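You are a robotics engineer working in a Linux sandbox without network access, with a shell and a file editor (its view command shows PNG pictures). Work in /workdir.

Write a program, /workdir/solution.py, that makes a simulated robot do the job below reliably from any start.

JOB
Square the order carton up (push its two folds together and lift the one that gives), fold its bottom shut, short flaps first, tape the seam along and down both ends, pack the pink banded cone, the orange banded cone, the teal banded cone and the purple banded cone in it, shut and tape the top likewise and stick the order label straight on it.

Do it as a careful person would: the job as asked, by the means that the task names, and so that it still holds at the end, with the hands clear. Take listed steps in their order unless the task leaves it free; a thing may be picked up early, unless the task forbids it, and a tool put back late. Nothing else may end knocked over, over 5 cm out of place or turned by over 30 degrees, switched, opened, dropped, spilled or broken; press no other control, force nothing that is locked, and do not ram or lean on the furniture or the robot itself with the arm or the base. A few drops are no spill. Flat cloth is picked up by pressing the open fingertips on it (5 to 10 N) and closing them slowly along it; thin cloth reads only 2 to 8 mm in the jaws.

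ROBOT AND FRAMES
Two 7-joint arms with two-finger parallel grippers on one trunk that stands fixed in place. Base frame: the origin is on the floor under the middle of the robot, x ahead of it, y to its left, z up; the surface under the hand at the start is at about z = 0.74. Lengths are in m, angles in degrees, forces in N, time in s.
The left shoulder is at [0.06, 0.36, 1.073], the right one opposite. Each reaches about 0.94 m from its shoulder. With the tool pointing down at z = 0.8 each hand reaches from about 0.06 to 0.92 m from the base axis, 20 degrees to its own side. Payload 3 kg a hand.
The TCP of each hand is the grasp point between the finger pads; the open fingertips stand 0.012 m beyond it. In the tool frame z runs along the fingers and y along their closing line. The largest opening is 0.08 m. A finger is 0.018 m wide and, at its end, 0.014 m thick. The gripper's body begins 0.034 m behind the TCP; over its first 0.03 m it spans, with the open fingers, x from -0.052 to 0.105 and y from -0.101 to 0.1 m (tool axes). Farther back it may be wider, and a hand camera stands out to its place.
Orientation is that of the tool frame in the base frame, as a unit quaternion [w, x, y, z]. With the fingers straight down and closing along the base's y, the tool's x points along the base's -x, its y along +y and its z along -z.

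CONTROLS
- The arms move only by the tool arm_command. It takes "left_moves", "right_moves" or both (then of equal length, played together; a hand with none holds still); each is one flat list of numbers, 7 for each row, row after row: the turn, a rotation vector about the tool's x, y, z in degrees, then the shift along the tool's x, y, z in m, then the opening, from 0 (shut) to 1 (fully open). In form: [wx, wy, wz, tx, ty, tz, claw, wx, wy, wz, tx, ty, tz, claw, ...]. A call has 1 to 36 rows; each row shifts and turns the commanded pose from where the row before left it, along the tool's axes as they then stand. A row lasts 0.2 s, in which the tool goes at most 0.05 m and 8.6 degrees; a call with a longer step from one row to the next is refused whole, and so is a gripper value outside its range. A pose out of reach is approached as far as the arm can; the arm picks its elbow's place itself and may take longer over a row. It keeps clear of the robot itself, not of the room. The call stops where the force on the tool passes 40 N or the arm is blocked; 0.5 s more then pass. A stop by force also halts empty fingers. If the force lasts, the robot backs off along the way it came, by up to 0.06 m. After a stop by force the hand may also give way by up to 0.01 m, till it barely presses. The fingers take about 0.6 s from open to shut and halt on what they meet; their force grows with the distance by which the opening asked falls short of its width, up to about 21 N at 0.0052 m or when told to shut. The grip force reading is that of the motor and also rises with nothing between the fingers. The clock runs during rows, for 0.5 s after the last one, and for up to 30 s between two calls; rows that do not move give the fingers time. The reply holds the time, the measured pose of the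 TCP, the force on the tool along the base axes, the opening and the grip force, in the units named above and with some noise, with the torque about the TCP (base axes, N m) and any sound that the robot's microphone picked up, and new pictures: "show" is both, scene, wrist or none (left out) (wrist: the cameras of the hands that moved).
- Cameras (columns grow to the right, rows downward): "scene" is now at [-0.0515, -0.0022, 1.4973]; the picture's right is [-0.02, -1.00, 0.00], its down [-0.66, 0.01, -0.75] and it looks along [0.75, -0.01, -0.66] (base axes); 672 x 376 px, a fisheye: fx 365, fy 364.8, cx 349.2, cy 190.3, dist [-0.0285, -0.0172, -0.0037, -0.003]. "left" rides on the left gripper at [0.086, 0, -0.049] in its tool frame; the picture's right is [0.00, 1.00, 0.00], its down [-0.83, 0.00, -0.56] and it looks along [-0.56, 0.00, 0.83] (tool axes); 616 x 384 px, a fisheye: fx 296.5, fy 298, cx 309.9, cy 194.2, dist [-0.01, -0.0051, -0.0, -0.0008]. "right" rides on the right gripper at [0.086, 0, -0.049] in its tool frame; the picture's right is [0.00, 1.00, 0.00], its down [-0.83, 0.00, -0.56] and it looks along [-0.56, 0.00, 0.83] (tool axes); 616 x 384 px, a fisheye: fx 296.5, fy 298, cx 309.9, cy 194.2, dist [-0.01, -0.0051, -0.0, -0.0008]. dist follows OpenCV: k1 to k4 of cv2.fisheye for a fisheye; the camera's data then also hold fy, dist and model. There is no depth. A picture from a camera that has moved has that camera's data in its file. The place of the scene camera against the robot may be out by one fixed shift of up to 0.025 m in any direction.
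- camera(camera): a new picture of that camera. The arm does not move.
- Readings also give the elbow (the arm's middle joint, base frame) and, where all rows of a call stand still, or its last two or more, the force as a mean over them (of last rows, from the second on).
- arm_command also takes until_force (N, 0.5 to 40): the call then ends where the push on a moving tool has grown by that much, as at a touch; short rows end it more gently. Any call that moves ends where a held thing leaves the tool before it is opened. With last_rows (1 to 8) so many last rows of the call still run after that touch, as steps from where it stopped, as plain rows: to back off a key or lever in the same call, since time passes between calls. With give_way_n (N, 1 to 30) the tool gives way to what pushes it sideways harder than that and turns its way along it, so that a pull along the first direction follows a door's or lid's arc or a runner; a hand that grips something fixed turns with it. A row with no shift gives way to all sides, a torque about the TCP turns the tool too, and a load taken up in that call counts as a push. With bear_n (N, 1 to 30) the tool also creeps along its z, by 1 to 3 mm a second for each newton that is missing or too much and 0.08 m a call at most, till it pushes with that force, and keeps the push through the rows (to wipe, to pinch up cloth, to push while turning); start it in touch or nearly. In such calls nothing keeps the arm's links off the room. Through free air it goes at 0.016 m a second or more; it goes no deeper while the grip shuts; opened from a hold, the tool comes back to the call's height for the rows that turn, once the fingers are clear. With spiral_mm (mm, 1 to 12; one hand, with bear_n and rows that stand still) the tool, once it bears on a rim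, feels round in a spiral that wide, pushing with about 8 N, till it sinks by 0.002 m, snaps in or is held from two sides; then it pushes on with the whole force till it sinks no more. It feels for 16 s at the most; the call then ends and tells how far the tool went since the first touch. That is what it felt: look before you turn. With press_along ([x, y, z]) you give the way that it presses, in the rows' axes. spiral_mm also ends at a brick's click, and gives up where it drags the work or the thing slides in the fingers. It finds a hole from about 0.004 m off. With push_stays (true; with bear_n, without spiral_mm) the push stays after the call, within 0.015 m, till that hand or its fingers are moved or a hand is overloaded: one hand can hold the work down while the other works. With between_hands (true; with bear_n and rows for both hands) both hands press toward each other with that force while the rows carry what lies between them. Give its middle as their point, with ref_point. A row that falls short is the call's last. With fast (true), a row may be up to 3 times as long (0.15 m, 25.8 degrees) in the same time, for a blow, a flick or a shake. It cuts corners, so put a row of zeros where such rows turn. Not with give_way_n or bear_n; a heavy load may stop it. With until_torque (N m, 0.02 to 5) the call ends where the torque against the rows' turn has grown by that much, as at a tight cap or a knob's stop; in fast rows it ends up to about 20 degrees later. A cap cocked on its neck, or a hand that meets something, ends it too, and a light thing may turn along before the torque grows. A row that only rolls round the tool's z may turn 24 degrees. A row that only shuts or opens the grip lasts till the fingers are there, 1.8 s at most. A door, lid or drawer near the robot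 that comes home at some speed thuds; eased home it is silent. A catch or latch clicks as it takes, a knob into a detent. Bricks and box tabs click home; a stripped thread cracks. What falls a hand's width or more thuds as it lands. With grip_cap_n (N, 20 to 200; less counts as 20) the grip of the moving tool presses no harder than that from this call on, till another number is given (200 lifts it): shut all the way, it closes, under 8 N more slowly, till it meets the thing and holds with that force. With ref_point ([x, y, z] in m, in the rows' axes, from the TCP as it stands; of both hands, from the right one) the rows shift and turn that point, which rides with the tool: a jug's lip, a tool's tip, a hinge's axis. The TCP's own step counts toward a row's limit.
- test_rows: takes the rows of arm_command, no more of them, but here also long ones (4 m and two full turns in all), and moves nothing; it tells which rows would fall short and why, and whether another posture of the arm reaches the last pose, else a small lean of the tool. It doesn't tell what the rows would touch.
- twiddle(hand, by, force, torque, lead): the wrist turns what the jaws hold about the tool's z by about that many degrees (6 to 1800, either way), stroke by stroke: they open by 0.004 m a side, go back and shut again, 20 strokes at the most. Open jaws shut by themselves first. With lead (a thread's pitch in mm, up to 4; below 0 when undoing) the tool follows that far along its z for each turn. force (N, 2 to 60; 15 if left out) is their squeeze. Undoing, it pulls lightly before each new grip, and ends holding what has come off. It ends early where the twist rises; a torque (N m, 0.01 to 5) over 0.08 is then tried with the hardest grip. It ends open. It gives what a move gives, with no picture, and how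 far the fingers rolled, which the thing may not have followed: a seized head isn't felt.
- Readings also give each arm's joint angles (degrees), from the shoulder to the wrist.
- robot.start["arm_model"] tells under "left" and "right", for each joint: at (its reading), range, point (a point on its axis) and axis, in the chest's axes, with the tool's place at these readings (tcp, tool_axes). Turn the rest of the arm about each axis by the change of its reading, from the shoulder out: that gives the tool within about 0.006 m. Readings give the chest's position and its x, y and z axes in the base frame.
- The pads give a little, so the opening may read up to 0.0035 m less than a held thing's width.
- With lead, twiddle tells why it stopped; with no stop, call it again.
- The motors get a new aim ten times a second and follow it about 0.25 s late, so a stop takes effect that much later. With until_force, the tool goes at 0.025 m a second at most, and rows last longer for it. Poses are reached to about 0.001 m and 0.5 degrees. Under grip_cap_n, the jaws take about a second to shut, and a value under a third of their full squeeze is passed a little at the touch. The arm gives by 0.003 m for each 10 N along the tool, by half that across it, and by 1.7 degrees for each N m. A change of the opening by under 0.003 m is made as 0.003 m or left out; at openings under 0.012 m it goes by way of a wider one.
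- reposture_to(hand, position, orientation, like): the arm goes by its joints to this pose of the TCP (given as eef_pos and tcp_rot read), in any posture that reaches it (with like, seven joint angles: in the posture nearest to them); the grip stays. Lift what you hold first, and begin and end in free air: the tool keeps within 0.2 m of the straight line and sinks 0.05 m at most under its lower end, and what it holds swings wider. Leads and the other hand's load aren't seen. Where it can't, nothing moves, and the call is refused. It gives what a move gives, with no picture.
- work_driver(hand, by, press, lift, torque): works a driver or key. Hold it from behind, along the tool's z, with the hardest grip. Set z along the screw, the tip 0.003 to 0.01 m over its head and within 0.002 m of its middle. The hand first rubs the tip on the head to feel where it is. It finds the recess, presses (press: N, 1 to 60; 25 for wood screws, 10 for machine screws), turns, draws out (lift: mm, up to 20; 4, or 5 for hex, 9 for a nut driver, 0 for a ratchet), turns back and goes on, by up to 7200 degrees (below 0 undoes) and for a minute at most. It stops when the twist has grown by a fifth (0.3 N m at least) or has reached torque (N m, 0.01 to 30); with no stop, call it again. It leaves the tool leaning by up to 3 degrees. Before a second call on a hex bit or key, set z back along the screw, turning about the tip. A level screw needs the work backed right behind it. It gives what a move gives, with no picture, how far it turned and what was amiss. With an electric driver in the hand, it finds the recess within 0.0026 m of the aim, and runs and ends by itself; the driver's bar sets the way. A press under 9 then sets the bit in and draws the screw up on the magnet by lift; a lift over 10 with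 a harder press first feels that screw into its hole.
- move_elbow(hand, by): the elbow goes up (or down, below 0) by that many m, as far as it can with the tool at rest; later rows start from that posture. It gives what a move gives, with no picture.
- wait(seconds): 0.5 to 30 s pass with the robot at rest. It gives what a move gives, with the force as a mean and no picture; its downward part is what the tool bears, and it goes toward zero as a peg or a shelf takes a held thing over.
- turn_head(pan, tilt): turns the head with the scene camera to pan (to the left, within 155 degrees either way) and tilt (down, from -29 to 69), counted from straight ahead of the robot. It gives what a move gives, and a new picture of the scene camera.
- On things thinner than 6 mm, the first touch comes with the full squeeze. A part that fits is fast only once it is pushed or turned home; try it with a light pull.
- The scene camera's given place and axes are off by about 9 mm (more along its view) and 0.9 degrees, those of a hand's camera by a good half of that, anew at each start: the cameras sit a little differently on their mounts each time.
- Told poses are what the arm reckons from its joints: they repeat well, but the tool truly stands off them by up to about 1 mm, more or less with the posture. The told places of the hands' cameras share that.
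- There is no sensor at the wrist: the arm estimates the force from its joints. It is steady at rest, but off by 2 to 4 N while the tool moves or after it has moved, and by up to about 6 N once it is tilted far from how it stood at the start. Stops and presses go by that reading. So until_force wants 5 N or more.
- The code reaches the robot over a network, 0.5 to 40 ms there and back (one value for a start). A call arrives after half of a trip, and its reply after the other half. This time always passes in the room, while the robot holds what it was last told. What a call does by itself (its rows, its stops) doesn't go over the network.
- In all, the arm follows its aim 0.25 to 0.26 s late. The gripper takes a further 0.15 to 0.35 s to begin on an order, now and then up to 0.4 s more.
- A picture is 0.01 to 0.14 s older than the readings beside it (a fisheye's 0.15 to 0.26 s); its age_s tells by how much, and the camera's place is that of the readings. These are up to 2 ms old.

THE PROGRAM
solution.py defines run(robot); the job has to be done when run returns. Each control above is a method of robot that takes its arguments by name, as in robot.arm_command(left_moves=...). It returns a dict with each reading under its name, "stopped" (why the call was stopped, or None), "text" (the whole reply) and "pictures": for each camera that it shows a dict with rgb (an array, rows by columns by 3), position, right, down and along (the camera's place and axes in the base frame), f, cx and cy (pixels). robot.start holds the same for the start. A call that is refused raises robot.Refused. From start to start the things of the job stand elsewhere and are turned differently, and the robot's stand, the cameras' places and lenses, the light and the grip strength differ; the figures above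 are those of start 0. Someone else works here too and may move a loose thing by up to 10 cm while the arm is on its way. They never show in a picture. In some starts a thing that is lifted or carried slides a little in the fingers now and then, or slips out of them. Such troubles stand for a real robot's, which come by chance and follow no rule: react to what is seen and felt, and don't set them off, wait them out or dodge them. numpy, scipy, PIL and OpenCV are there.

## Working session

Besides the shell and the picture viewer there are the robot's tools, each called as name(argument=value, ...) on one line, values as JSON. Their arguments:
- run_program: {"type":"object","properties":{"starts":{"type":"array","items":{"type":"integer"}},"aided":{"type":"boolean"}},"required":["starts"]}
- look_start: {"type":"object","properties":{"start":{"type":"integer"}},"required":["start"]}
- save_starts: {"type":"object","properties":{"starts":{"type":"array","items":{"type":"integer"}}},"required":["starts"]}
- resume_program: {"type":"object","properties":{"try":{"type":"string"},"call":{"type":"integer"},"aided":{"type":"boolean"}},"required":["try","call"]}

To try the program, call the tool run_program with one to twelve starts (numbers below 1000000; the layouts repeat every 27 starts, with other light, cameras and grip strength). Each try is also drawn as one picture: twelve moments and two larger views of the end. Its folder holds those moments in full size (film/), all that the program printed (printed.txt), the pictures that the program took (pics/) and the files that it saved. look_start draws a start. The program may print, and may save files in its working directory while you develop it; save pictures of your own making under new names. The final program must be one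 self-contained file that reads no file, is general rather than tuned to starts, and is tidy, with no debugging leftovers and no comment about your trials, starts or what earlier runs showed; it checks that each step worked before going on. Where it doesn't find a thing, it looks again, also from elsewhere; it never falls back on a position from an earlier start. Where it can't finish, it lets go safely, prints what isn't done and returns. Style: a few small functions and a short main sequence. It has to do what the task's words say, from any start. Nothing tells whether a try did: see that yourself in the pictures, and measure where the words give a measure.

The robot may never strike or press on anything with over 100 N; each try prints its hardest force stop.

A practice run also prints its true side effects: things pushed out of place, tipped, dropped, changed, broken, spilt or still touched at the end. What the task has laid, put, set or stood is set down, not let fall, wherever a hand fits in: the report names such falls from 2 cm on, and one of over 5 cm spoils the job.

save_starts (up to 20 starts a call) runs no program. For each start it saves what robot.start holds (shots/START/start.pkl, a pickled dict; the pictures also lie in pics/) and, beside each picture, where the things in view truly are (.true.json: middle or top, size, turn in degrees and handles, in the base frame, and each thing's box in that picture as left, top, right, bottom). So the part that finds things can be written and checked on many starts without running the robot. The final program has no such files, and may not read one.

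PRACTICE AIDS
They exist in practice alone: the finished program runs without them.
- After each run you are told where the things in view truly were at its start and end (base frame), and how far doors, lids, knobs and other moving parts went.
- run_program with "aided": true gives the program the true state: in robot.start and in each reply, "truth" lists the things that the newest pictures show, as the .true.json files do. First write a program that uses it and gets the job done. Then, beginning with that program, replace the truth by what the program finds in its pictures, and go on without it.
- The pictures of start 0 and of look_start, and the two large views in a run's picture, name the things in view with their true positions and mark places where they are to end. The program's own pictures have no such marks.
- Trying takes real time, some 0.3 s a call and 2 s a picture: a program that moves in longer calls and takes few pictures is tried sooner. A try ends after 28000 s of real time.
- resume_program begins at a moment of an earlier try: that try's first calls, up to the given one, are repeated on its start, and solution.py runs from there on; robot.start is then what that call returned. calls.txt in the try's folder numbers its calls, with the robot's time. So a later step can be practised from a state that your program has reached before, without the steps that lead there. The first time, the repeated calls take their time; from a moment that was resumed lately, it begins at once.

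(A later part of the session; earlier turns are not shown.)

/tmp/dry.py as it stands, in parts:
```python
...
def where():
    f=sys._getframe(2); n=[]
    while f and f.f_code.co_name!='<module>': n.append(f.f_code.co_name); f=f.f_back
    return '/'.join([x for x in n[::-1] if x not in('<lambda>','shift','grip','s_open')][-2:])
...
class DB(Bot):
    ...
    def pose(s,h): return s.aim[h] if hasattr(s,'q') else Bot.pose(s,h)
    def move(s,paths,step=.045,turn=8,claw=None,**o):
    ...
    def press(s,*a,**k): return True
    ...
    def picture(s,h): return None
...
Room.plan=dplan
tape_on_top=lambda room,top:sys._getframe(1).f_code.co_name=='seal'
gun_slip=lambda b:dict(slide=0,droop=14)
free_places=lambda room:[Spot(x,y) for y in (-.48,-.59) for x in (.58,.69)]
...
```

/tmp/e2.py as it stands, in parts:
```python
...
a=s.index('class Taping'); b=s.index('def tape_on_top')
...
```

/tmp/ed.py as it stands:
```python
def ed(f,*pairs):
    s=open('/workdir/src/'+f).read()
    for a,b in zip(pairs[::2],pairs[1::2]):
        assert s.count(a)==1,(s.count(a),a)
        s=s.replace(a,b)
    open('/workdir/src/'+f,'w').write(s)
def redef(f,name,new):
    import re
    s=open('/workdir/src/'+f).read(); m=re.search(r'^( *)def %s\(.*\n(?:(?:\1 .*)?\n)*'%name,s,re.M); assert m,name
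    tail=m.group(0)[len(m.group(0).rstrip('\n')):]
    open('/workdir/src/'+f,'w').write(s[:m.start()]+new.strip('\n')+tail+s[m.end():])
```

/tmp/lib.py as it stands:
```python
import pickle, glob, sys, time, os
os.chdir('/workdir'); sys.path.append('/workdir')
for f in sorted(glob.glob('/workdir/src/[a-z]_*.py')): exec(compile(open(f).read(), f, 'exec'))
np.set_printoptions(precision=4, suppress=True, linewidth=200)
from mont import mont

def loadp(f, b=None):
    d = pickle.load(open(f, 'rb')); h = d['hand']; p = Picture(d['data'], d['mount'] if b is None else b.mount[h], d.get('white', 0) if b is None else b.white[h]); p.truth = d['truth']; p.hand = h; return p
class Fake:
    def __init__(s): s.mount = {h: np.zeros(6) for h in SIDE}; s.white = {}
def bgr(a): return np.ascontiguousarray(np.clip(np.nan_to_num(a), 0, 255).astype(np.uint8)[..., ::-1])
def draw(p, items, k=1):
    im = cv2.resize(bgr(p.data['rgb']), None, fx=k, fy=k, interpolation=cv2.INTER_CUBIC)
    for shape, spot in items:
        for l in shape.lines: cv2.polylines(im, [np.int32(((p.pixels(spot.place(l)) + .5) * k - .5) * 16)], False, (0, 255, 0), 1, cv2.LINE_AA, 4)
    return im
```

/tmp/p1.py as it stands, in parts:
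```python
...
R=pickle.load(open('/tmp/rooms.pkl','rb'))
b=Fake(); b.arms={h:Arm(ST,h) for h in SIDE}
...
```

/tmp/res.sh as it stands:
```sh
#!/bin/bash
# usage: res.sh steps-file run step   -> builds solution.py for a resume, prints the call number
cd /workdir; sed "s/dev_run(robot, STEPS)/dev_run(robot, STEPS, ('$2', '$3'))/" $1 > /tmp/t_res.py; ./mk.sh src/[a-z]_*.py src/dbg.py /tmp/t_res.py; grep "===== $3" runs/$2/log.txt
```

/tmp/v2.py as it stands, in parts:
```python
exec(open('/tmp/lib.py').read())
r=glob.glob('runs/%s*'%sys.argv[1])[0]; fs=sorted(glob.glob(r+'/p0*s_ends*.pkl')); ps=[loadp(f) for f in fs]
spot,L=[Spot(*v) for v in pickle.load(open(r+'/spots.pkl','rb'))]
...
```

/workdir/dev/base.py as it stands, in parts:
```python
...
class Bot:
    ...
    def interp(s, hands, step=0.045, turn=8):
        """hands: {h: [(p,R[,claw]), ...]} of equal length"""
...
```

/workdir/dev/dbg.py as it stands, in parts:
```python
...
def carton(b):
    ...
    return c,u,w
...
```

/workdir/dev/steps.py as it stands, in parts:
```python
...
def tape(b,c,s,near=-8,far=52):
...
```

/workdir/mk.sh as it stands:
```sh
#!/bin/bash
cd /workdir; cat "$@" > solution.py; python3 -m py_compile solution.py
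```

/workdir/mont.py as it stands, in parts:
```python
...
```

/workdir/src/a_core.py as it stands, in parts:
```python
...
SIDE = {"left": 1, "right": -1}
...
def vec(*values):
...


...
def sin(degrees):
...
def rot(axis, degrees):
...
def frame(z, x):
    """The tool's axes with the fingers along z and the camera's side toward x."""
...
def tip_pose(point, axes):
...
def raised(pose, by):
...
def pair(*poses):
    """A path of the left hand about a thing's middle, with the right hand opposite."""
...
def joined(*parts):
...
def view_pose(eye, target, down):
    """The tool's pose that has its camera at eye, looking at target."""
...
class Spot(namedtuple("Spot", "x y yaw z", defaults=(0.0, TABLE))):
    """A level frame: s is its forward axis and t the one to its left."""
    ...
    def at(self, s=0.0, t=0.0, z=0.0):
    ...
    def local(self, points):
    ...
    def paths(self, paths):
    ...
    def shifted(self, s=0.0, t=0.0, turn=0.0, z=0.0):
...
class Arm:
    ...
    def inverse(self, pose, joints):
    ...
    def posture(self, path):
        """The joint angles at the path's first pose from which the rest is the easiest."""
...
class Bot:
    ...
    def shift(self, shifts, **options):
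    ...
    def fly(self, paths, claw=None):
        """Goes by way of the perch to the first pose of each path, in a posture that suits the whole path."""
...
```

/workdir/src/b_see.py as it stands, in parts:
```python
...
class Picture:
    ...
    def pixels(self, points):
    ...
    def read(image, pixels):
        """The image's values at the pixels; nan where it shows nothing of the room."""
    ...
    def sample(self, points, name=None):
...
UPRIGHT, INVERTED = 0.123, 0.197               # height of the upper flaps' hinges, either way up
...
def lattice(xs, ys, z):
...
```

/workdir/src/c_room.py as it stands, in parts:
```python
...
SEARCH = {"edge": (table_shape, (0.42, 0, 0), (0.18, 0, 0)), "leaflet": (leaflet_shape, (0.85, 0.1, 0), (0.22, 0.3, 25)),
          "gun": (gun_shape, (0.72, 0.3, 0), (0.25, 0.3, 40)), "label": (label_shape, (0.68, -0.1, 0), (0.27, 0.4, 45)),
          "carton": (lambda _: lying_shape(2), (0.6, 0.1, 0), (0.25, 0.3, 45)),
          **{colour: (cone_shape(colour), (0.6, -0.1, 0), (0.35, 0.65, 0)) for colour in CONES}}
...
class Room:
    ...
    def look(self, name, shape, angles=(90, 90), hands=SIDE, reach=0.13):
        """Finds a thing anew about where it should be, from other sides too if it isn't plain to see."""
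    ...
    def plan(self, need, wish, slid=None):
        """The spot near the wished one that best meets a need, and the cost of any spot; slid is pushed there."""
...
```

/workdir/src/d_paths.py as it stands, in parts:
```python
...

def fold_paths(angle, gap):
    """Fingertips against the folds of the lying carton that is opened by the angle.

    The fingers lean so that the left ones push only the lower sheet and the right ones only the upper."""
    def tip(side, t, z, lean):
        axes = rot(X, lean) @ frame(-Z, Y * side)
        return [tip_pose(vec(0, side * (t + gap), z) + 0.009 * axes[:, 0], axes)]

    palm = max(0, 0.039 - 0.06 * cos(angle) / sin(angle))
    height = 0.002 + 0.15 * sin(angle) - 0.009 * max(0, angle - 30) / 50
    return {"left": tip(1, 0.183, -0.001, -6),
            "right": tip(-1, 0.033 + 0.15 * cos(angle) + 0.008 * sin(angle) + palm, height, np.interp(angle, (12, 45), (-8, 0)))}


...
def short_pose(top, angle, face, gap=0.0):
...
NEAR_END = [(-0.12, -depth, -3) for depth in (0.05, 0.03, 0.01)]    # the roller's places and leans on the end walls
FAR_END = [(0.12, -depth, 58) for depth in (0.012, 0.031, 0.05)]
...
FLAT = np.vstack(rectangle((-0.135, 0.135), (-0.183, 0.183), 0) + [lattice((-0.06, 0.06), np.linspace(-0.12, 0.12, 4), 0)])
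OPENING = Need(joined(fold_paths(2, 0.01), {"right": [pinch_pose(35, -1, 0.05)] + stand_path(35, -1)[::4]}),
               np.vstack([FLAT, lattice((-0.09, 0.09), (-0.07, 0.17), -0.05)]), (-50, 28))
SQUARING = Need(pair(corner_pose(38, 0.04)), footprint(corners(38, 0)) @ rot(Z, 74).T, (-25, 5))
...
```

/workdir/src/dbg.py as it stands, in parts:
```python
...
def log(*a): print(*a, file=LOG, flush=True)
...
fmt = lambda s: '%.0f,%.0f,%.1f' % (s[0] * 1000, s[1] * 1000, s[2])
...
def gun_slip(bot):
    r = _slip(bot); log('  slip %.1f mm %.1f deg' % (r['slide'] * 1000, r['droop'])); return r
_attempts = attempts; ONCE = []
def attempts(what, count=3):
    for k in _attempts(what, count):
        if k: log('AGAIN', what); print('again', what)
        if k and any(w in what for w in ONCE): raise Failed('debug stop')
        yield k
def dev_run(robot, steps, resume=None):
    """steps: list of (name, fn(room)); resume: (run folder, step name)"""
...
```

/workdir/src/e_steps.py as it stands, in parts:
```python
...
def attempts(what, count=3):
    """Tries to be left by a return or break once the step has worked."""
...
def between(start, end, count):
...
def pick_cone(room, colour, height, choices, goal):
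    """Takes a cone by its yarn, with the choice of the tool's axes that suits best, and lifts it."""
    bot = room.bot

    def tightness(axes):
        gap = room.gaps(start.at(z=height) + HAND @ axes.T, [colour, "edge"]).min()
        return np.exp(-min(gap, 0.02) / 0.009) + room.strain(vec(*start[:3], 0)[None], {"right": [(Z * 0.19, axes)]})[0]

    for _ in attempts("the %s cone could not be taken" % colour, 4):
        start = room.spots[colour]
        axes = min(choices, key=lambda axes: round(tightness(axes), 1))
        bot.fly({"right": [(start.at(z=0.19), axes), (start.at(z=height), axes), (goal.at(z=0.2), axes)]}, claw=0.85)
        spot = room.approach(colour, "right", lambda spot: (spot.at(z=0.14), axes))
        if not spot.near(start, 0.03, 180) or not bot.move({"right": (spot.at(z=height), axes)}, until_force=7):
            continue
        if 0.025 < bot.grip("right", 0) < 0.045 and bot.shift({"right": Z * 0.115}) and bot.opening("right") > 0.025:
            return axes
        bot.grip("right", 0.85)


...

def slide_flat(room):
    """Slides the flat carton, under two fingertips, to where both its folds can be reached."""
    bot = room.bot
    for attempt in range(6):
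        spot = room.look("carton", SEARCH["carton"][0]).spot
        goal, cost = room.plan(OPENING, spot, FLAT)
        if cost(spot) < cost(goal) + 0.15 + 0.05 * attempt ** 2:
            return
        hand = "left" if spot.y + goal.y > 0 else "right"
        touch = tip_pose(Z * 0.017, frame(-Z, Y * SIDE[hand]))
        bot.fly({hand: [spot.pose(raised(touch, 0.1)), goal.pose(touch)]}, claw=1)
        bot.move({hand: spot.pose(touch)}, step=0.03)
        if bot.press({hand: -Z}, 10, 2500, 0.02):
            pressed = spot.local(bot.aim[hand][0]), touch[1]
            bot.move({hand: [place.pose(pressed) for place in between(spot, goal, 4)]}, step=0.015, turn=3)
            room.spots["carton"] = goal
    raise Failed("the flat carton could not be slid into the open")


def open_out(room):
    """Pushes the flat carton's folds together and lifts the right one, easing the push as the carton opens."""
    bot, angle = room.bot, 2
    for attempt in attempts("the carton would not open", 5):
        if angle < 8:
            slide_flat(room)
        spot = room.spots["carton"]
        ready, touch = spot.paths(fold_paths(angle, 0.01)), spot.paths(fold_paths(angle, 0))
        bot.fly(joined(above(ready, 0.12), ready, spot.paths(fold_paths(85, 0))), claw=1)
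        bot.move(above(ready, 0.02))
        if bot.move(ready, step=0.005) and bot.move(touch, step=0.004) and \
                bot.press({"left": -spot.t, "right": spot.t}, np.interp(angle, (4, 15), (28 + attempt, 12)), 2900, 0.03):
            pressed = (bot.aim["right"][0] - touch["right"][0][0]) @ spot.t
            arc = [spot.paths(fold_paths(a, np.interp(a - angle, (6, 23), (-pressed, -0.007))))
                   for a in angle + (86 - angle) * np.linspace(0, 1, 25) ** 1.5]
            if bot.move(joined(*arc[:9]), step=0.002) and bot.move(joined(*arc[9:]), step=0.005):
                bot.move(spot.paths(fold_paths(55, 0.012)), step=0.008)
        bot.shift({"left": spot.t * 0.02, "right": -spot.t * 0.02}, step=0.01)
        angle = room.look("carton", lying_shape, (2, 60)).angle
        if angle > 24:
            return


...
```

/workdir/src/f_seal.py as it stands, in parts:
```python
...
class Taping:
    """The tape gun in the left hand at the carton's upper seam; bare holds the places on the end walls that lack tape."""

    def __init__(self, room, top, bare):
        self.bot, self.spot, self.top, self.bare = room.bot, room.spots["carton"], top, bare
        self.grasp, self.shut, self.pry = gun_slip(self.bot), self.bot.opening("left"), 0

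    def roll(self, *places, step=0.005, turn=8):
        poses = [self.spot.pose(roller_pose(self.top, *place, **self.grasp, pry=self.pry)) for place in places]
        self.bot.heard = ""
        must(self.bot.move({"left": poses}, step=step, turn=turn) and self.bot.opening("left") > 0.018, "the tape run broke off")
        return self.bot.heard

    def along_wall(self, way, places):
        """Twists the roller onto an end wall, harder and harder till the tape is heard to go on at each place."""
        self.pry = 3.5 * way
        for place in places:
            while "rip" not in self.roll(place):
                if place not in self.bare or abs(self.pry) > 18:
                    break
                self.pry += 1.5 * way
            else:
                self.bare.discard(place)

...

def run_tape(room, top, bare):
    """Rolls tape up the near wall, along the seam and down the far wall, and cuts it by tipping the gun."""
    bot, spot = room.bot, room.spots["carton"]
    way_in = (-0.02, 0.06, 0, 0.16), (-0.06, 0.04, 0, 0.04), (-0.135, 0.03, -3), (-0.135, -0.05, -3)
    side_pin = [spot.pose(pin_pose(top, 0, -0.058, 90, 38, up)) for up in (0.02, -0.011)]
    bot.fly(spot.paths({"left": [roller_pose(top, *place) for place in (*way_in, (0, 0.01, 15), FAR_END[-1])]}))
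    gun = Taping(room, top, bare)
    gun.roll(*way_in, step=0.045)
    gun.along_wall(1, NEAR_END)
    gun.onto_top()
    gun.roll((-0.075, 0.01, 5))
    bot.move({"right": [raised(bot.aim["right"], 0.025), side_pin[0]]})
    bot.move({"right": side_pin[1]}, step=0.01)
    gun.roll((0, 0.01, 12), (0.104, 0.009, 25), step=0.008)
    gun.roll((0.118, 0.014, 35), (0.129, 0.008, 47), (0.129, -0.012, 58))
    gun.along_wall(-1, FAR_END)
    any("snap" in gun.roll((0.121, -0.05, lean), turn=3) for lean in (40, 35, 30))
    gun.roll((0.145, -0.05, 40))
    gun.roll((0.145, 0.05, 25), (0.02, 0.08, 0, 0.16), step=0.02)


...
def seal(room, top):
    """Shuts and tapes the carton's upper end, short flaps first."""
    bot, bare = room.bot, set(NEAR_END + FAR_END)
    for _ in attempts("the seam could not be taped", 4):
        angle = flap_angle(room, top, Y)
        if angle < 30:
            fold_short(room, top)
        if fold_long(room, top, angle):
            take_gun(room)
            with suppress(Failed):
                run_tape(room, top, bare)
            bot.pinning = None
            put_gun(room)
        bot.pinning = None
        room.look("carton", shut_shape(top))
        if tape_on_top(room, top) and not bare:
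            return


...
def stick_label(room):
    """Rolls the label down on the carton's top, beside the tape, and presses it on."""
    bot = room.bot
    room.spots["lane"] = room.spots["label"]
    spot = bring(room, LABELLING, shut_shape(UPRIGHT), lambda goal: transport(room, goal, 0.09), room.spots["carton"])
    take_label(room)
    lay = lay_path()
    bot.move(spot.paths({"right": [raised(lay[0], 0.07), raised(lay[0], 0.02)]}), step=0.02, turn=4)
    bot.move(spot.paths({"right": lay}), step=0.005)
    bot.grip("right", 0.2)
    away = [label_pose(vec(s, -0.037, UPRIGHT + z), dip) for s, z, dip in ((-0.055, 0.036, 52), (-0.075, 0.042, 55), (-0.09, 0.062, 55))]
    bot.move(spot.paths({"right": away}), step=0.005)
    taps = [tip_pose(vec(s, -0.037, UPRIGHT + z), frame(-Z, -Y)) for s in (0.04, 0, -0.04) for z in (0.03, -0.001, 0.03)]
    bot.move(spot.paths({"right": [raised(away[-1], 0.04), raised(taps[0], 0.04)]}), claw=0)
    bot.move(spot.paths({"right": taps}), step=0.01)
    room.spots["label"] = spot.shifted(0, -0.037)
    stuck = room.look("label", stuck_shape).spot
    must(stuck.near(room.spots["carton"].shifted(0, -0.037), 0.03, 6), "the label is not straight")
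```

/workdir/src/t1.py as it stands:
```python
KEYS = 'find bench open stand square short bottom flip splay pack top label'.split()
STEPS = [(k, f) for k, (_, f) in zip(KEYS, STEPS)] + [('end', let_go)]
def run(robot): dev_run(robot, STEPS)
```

View /workdir/v/a.png

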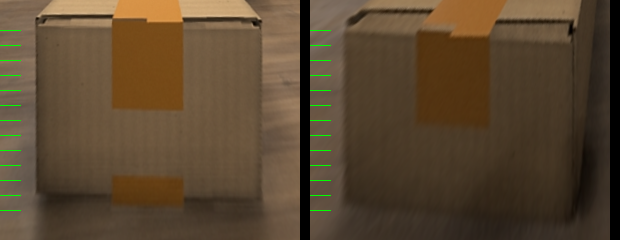

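```bash
cd /workdir; tail -8 runs/072*/log.txt | cut -c1-200 | head -3; grep -E "^\[(34[0-9]|37[0-9])" runs/072*/log.txt | tail -4 | cut -c1-200; grep -n "heard\|rip" runs/071_start102/calls.txt | head -3; cat > /tmp/v4.py <<'EOF'
exec(open('/tmp/lib.py').read())
r=glob.glob('runs/%s*'%sys.argv[1])[0]; ims=[]
for n in sys.argv[2:]:
    p=loadp(glob.glob('%s/p%03d_*'%(r,int(n)))[0]); im=bgr(p.data['rgb']); c=np.int32(p.pixels(vec(.55,.07,.88))); ims.append(cv2.resize(im[max(0,c[1]-90):max(0,c[1]-90)+180,c[0]-80:c[0]+80],None,fx=2,fy=2,interpolation=cv2.INTER_CUBIC))
cv2.imwrite('v/a.png',np.hstack(ims))
EOF
python3 /tmp/v4.py 071_start102 41 42; ls runs/071_start102/film
```

```text
                                                  ~~~~~~~~^^^^^^^^^^^^^^^^^
  File "solution.py", line 1142, in roll
    must(self.bot.move({"left": poses}, step=step, turn=turn) and self.bot.opening("left") > 0.018, "the tape run broke off")
[375 546] s_x/roll | l 815,129,1035 e9,9,14 a1 F25,8,21 o24 T-0.65 O23.7 !q1,44,4,81,99,74,-64 
[376 547] s_x/roll | l 815,130,1031 e9,10,13 a1 F25,6,23 o24 T-0.73 O23.8 !q1,45,4,81,99,75,-64 
[377 548] s_x/roll | l 816,130,1030 e10,11,15 a2 F28,7,25 o24 T-0.95 O24.0 !q1,45,4,81,99,75,-64 
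[378 549] s_x/roll | l 816,130,1028 e9,11,16 a2 F-2,1,-3 o23 T0.08 O22.7 !q1,45,4,81,99,74,-64 STOP stopped in row 1 (left hand): the force on the tool passed its limit a
00_0s.png
01_35s.png
02_88s.png
03_132s.png
04_197s.png
05_313s.png
06_434s.png
07_666s.png
08_785s.png
09_919s.png
10_1135s.png
11_1279s.png
```

View /workdir/v/a.png

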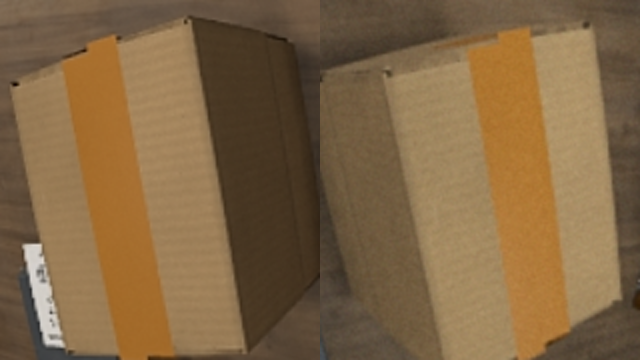

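```bash
cd /workdir; cat > /tmp/t3.py <<'EOF'
def s_ends(room):
    bot=room.bot; spot=Spot(.558,.069,11); bot.aim={h:bot.pose(h) for h in SIDE}; bot.claw={'left':0,'right':1}
    for k,(eye,tg,dn) in enumerate(((spot.at(-0.26,0.0,0.29),spot.at(-0.107,0,0.13),-Z),(spot.at(0.21,-0.1,0.34),spot.at(0.107,0,0.13),-Z))):
        bot.fly({'right':view_pose(eye,tg,dn)}); bot.picture('right')
    pickle.dump((tuple(spot.shifted(z=.074)),tuple(spot)),open('spots.pkl','wb'))
STEPS=[('bottom',s_ends)]
def run(robot): dev_run(robot, STEPS)
EOF
/tmp/res.sh /tmp/t3.py 071_start102 bottom; sed -n '285,289p;298,299p' runs/071_start102/calls.txt | cut -c1-200
```

```text
===== bottom after call 237
285 466.8 s arm_command
286 467.9 s arm_command
287 469.2 s arm_command
288 469.9 s arm_command
289 470.6 s arm_command
298 477.5 s arm_command
299 480.1 s arm_command
```

resume_program(try="071_start102", call=323)

```text
start 102: the program ran to its end; ended at 547 s after 10 calls; force stops 0; side effects: order gun is still touched; picture: runs/073_start102/film.png
truly, at the start (base frame, m): pink banded cone middle [0.405, -0.046, 0.787], turned 34.0 degrees; order carton inside top [0.528, 0.203, 0.819], turned -77.0 degrees; orange banded cone middle [0.43, -0.168, 0.787], turned 174.0 degrees; teal banded cone middle [0.486, -0.083, 0.787], turned 156.0 degrees; purple banded cone middle [0.667, -0.254, 0.787], turned -117.0 degrees; order label middle [0.693, -0.098, 0.815], turned -80.0 degrees; order carton left wall middle [0.575, 0.245, 0.748], turned to 2.0 degrees (shut 90.0, open 0.0); order carton left top flap middle [0.667, 0.266, 0.748], turned to 0.0 degrees (shut 90.0, open 0.0); red tape gun middle [0.606, 0.437, 0.769], turned 4.0 degrees; order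 carton front top flap middle [0.678, 0.238, 0.742], turned to -0.0 degrees (shut 90.0, open 0.0); order carton left bottom flap middle [0.482, 0.223, 0.748], turned to 0.0 degrees (shut 90.0, open 0.0); order carton front bottom flap middle [0.485, 0.193, 0.742], turned to -0.0 degrees (shut 90.0, open 0.0); order carton back wall middle [0.616, 0.069, 0.751], turned to 178.0 degrees (shut 90.0, open 0.0); order carton back top flap middle [0.712, 0.092, 0.751], turned to 0.0 degrees (shut 90.0, open 0.0); order carton back bottom flap middle [0.52, 0.047, 0.751], turned to 0.0 degrees (shut 90.0, open 0.0); order carton right wall middle [0.623, 0.04, 0.744], turned to 2.0 degrees (shut 90.0, open 0.0)
truly, at the end (base frame, m): order carton middle [0.54, 0.143, 0.876], turned -169.0 degrees; pink banded cone middle [0.414, -0.469, 0.787], turned 34.0 degrees; order carton inside top [0.555, 0.068, 0.931], turned -169.0 degrees; orange banded cone middle [0.525, -0.47, 0.787], turned 173.0 degrees; teal banded cone middle [0.634, -0.47, 0.787], turned 156.0 degrees; purple banded cone middle [0.484, -0.57, 0.787], turned -117.0 degrees; order label middle [0.693, -0.098, 0.815], turned -80.0 degrees; red tape gun middle [0.47, 0.262, 1.133], turned -161.0 degrees; order carton back bottom flap middle [0.568, 0.032, 0.937], turned to 90.3 degrees (shut 90.0, open 0.0); order carton left bottom flap middle [0.626, 0.08, 0.933], turned to 90.0 degrees (shut 90.0, open 0.0); order carton back wall middle [0.576, -0.006, 0.876], turned to 87.6 degrees (shut 90.0, open 0.0); order carton front bottom flap middle [0.547, 0.106, 0.937], turned to 90.2 degrees (shut 90.0, open 0.0); order carton right bottom flap middle [0.49, 0.057, 0.933], turned to 90.0 degrees (shut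 90.0, open 0.0); order carton left wall middle [0.663, 0.089, 0.876], turned to 92.4 degrees (shut 90.0, open 0.0); order carton right wall middle [0.453, 0.048, 0.876], turned to 92.4 degrees (shut 90.0, open 0.0); order carton back top flap middle [0.576, -0.006, 0.778], turned to 0.2 degrees (shut 90.0, open 0.0)
truly, parts that move: order carton left wall turns from 90 (shut) to 0 (open) degrees: 2 at the start, 2 to 92.4 on the way, 92.4 at the end; order carton left top flap turns from 90 (shut) to 0 (open) degrees: 0 at the start, -1.3 to 0 on the way, -1.2 at the end; order carton front top flap turns from 90 (shut) to 0 (open) degrees: -0 at the start, -0 to 3.7 on the way, 1.3 at the end; order carton left bottom flap turns from 90 (shut) to 0 (open) degrees: 0 at the start, 0 to 92.1 on the way, 90 at the end; order carton front bottom flap turns from 90 (shut) to 0 (open) degrees: -0 at the start, -1.3 to 90.3 on the way, 90.2 at the end; order carton back wall turns from 90 (shut) to 0 (open) degrees: 178 at the start, 87.6 to 178 on the way, 87.6 at the end; order carton back top flap turns from 90 (shut) to 0 (open) degrees: 0 at the start, -1.4 to 0.2 on the way, 0.2 at the end; order carton back bottom flap turns from 90 (shut) to 0 (open) degrees: 0 at the start, -1.4 to 90.3 on the way, 90.3 at the end
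```

```bash
cd /workdir; python3 /tmp/v2.py 073
```

```text
(no output)
```

View /workdir/v/a.png

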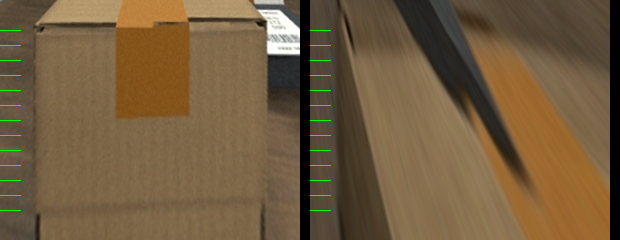

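```bash
cd /workdir; /tmp/lg.sh 071_start102 label 60 | grep -E "^7[34]" | cut -c1-130 | tail -8; cat > /tmp/e1.py <<'EOF'
exec(open('/tmp/ed.py').read())
ed('d_paths.py','''    height = 0.002 + 0.15 * sin(angle) - 0.009 * max(0, angle - 30) / 50
    return {"left": tip(1, 0.183, -0.001, -6),''','''    height = 0.15 * sin(angle) + np.interp(angle, (10, 30, 55, 86), (0.002, -0.004, -0.005, -0.013))
    return {"left": tip(1, 0.183, np.interp(angle, (2, 20), (-0.001, 0.001)), -6),''',
'def fold_paths','''def drag_paths(up):
    """Shut fingertips on both ends of the flat carton."""
    return pair(tip_pose(vec(0, 0.15, 0.014 + up), rot(X, 8) @ frame(-Z, Y)))


def fold_paths''','lattice((-0.09, 0.09), (-0.07, 0.17), -0.05)]), (-50, 28))','lattice((-0.09, 0.09), (-0.07, 0.17), -0.05), vec(0, -0.18, -0.05)]), (-50, 28))')
redef('e_steps.py','slide_flat','''
def slide_flat(room):
    """Slides the flat carton, under both hands' fingertips, to where its folds can be reached."""
    bot = room.bot
    for attempt in attempts("the flat carton could not be slid into the open", 6):
        spot = room.look("carton", SEARCH["carton"][0]).spot
        goal, cost = room.plan(OPENING, spot, FLAT)
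        if cost(spot) < cost(goal) + 0.15 + 0.05 * attempt ** 2:
            return
        bot.fly(joined(spot.paths(drag_paths(0.1)), goal.paths(drag_paths(0))), claw=0)
        if bot.move(spot.paths(drag_paths(0)), step=0.03) and all(bot.press({hand: -Z}, 8, 2500, 0.02) for hand in SIDE):
            pressed = {hand: [(spot.local(bot.aim[hand][0]), path[0][1])] for hand, path in drag_paths(0).items()}
            bot.move(joined(*[place.paths(pressed) for place in between(spot, goal, 10)]), step=0.012, turn=3)
            room.spots["carton"] = goal
''')
ed('e_steps.py','''            if bot.move(joined(*arc[:9]), step=0.002) and bot.move(joined(*arc[9:]), step=0.005):
                bot.move(spot.paths(fold_paths(55, 0.012)), step=0.008)
        bot.shift({"left": spot.t * 0.02, "right": -spot.t * 0.02}, step=0.01)''','''            if bot.move(joined(*arc[:9]), step=0.002) and bot.move(joined(*arc[9:]), step=0.005):
                bot.move({"right": spot.paths(fold_paths(55, 0.012))["right"]}, step=0.008)
        bot.shift({hand: (spot.t * side + Z) * 0.02 for hand, side in SIDE.items()}, step=0.006)''')
ed('f_seal.py','''upper seam; bare holds the places on the end walls that lack tape."""

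    def __init__(self, room, top, bare):
        self.bot, self.spot, self.top, self.bare = room.bot, room.spots["carton"], top, bare''','''upper seam."""

    def __init__(self, room, top):
        self.bot, self.spot, self.top = room.bot, room.spots["carton"], top''',
'def run_tape(room, top, bare):','def run_tape(room, top, effort):','Taping(room, top, bare)','Taping(room, top)',
'gun.along_wall(1, NEAR_END)','gun.along_wall(1, NEAR_END, effort)','gun.along_wall(-1, FAR_END)','gun.along_wall(-1, FAR_END, effort)')
redef('f_seal.py','along_wall','''
    def along_wall(self, way, places, effort):
        """Twists the roller onto an end wall, a little harder wherever the tape is not heard to go on."""
        self.pry = (3.5 + effort) * way
        for place in places:
            for _ in range(3):
                if "rip" in self.roll(place):
                    break
                self.pry += 1.5 * way
''')
redef('f_seal.py','tape_on_top','''
def taped(room, pictures, points):
    """Whether the pictures show tape at all these points of the carton."""
    seen = np.nan_to_num([picture.sample(room.spots["carton"].place(points), "tape") for picture in pictures])
    return seen.max(0).mean() > 0.85


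def tape_on_top(room, top):
    return taped(room, room.pictures, lattice(np.linspace(-0.095, 0.095, 12), (-0.006, 0.006), top + 0.002))


def tape_down_end(room, top, end):
    """Whether the tape runs down the far (end 1) or near (-1) wall."""
    spot = room.spots["carton"]
    room.bot.fly({"left": view_pose(spot.at(0.21 * end, 0.16, 0.37), spot.at(0.1 * end, 0, top), X if end > 0 else Y)})
    leg = [vec(0.109 * end, t, top - depth) for t in (-0.006, 0.006) for depth in (0.012, 0.03, 0.048)]
    return taped(room, [room.bot.picture("left")], leg)
''')
ed('f_seal.py','''    bot, bare = room.bot, set(NEAR_END + FAR_END)
    for _ in attempts("the seam''','''    bot = room.bot
    for attempt in attempts("the seam''','run_tape(room, top, bare)','run_tape(room, top, 4 * attempt)',
'if tape_on_top(room, top) and not bare:','if tape_on_top(room, top) and all(tape_down_end(room, top, end) for end in (-1, 1)):',
'''    taps = [tip_pose(vec(s, -0.037, UPRIGHT + z), frame(-Z, -Y)) for s in (0.04, 0, -0.04) for z in (0.03, -0.001, 0.03)]
    bot.move(spot.paths({"right": [raised(away[-1], 0.04), raised(taps[0], 0.04)]}), claw=0)
    bot.move(spot.paths({"right": taps}), step=0.01)
''','''    taps = [spot.pose(tip_pose(vec(s, -0.037, UPRIGHT + 0.004), frame(-Z, -Y))) for s in (0.04, 0, -0.04)]
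    bot.move({"right": [spot.pose(raised(away[-1], 0.04)), raised(taps[0], 0.06)]}, claw=0)
    for tap in taps:
        bot.move({"right": [raised(bot.aim["right"], 0.02), raised(tap, 0.015), tap]}, step=0.01)
        bot.press({"right": -Z}, 10, 3300, 0.012)
''')
s=open('/workdir/src/dbg.py').read()
s=s.replace("_attempts = attempts;","""_taped = taped
def taped(room, pictures, points):
    r = _taped(room, pictures, points); P = room.spots['carton'].place(points)
    log('  taped', where(), [p.n for p in pictures], r, ''.join('%d' % min(9, v * 10) for v in np.nan_to_num([p.sample(P, 'tape') for p in pictures]).max(0)))
    pickle.dump((pictures[0].n, tuple(room.spots['carton']), points), open('tape%03d.pkl' % pictures[0].n, 'wb')); return r
_attempts = attempts;""").replace("log('  slip %.1f mm %.1f deg' % (r['slide'] * 1000, r['droop']))","log('  slip %.1f mm %.1f deg grip %.1f' % (r['slide'] * 1000, r['droop'], bot.reply['left_finger_force']))").replace("log('AGAIN', what); print('again', what)","log('AGAIN', what)")
open('/workdir/src/dbg.py','w').write(s)
s=open('/tmp/dry.py').read()
s=s.replace("gun_slip=lambda","taped=lambda *a:True\ngun_slip=lambda"); open('/tmp/dry.py','w').write(s)
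EOF
python3 /tmp/e1.py; ./mk.sh src/[a-z]_*.py src/dbg.py src/t1.py;  (python3 /tmp/dry.py src/t1.py 0 7 10 12 & python3 /tmp/dry.py src/t1.py 13 18 19 26; wait) | grep -v '^ *$' | cut -c1-400
```

```text
735 take_label | r 610,-114,872 F0,2,1 o0
736 take_label | r 590,-118,1012 F-1,2,1 o0
737 stick_label | r 459,0,959 F-1,1,1 o0
738 stick_label | r 436,-3,896 F0,1,4 o0
739 stick_label | r 436,-3,895 F0,1,3 o16
740 stick_label | r 390,-11,925 e1,-2,0 F0,1,0 o16
741 stick_label | r 518,10,945 a1 F0,-1,0 o0
742 stick_label | r 439,-3,877 e1,-1,-28 F-1,-1,0 o0 !q28,14,15,133,-6,33,-52 STOP row 34 (right hand): the force on the tool pass
0 521,49,-33(0.4) 521,49,-33(0.1) 551,75,11(0.2) 551,75,-10(0.0) 553,75,-25(0.0) 500,0,1(0.5) 516,22,5(0.1) 502,11,-0(0.2) 
      tape_down_end/fly l reach 94; fly/clear<tape_down_end/fly l reach 336
13 436,156,-35(1.6) 444,124,-37(0.2) 433,-73,5(0.5) 433,-73,-10(0.0) 450,-178,-23(0.3) 415,-88,5(0.6) 425,157,12(0.6) 
      fold_short/fly r reach 35; begin_bottom/fold_short r reach 104; tape_down_end/fly l reach 60; fly/clear<tape_down_end/fly l reach 333; splay r reach 37; seal/fold_short r reach 41; seal/fold_short l gap:label 3
7 610,-117,-12(0.4) 610,-117,-12(0.1) 604,123,16(1.4) 603,26,-13(0.2) 636,26,-24(0.1) 606,48,20(1.9) 606,99,16(1.0) 624,52,2(0.3) 
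      tape_down_end/fly l reach 113; fly/clear<tape_down_end/fly l reach 354; turn_over/transport l gap:gun -7; fly/clear<splay l reach 566; fly/clear<pack/put_cone l reach 567; bring/transport l gap:gun -1
18 423,116,-41(0.6) 424,116,-41(0.2) 428,-83,5(0.5) 428,-83,-10(0.0) 447,-188,-23(0.3) 412,-148,-0(0.9) 412,-148,-0(0.8) 424,163,-1(0.9) 
      fold_short/fly r reach 97; begin_bottom/fold_short r reach 120; tape_down_end/fly l reach 47; fly/clear<tape_down_end/fly l reach 318; splay r reach 122; seal/fold_short r reach 125
10 507,166,13(5.1) 381,115,-47(3.7) 452,99,-39(0.7) 452,99,-39(0.6) 492,51,-1(0.6) 490,59,-10(0.0) 500,73,-25(0.1) 470,198,-4(3.0) 492,32,14(0.9) 462,144,-6(0.8) 
      tape_down_end/fly l reach 81; fly/clear<tape_down_end/fly l reach 143; turn_over/transport r gap:label -4; turn_over/transport l gap:gun -1; seal/fold_long r gap:label -5; bring/transport r gap:label -31
19 610,47,-37(1.1) 620,34,-33(0.2) 609,95,15(0.9) 609,95,-10(0.0) 639,93,-23(0.1) 597,74,11(1.9) 616,152,19(0.9) 620,142,1(0.4) 
      fly/clear<stand_up r reach 529; tape_down_end/fly l reach 121; fly/clear<tape_down_end/fly l reach 140; fly/clear<pack/put_cone r reach 31; bring/transport l gap:gun 2
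12 410,59,-46(2.0) 417,37,-41(0.4) 417,37,-41(0.3) 425,-104,5(0.5) 425,-104,-10(0.0) 486,-17,-23(0.3) 422,-63,5(0.6) 425,-64,6(0.4) 426,72,9(0.5) 
      pick_cone/fly r reach 43; pick_cone/dappr r reach 66; clear_bench/pick_cone r reach 66; clear_bench/put_cone r reach 40; tape_down_end/fly l reach 94; fly/clear<tape_down_end/fly l reach 333; seal/fold_short l gap:label 3
26 459,107,-34(0.2) 459,107,-34(0.1) 460,-49,5(0.4) 460,-49,-10(0.0) 456,-132,-23(0.2) 433,-100,8(0.3) 433,-101,8(0.2) 427,141,18(0.7) 
      begin_bottom/fold_short r reach 42; tape_down_end/fly l reach 77; fly/clear<tape_down_end/fly l reach 317; splay r reach 63; fold_short/fly r reach 47; seal/fold_short r reach 67; seal/fold_short l gap:label 3
```

```bash
cd /workdir; cat > /tmp/e1.py <<'EOF'
exec(open('/tmp/ed.py').read())
ed('f_seal.py','''view_pose(spot.at(0.21 * end, 0.16, 0.37), spot.at(0.1 * end, 0, top), X if end > 0 else Y)''','''spot.pose((vec(0.195 * end, 0.06, 0.31), frame(-Z, Y)))''')
EOF
python3 /tmp/e1.py; ./mk.sh src/[a-z]_*.py src/dbg.py src/t1.py; cat > /tmp/x2.py <<'EOF'
__name__='x'; exec(open('/tmp/p1.py').read())
for k in (7,10,12,13,18,19,23,26): print(k,*[n+' '+fmt(R[str(k)][n]) for n in ('edge','leaflet','gun','label')])
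A=b.arms['right']
for spot,top in ((Spot(.412,-.148,0),UPRIGHT),(Spot(.447,-.188,31),INVERTED),(Spot(.433,-.1,8),UPRIGHT)):
    path=spot.paths(pair(*[short_pose(top,a,1,.012) for a in (-25,0,45,90,174)]))['right']; q=vec(*A.posture(path))
    for p in path[:5:2]:
        q,e=A.inverse(p,q); print(np.round(p[0],2),np.round(q),'%.0f'%(e*1e3))
EOF
python3 /tmp/x2.py
```

```text
7 edge 495,0,0 leaflet 959,-98,8 gun 857,231,2 label 783,-354,-12
10 edge 345,0,0 leaflet 771,215,4 gun 722,395,7 label 565,-107,4
12 edge 293,0,0 leaflet 705,251,-12 gun 628,340,3 label 607,-152,8
13 edge 295,0,0 leaflet 754,85,-6 gun 684,442,1 label 619,-61,-10
18 edge 295,0,0 leaflet 740,239,-3 gun 617,424,1 label 599,-57,5
19 edge 499,0,0 leaflet 965,10,6 gun 867,351,8 label 770,-173,9
23 edge 296,0,0 leaflet 754,87,2 gun 719,384,0 label 620,-104,-21
26 edge 294,0,0 leaflet 741,239,10 gun 652,450,8 label 644,-52,-3
[ 0.21 -0.13  0.91] [ 59. -39.  -1. 170.  -8.  35.  -5.] 129
[ 0.28 -0.13  0.92] [ 47. -26.  -0. 170.  -8.  30. -17.] 29
[ 0.29 -0.13  0.84] [ 42.  -5.  -0. 170. -20.  10.  -9.] 17
[ 0.26 -0.28  0.98] [ 20. -80.   1. 170.   2.  70. -81.] 170
[ 0.33 -0.24  0.99] [ 23. -47.   0. 170.   1.  49. -78.] 35
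[ 0.33 -0.24  0.91] [ 24. -32.   0. 170.   1.  29. -78.] 90
[ 0.23 -0.11  0.91] [ 57. -28.  -0. 170.  -8.  30. -15.] 68
[ 0.3  -0.1   0.92] [ 48. -19.  -1. 167.  -8.  28. -24.] 0
[ 0.31 -0.1   0.84] [ 45.  -0.  -0. 166. -16.  11. -18.] 1
```

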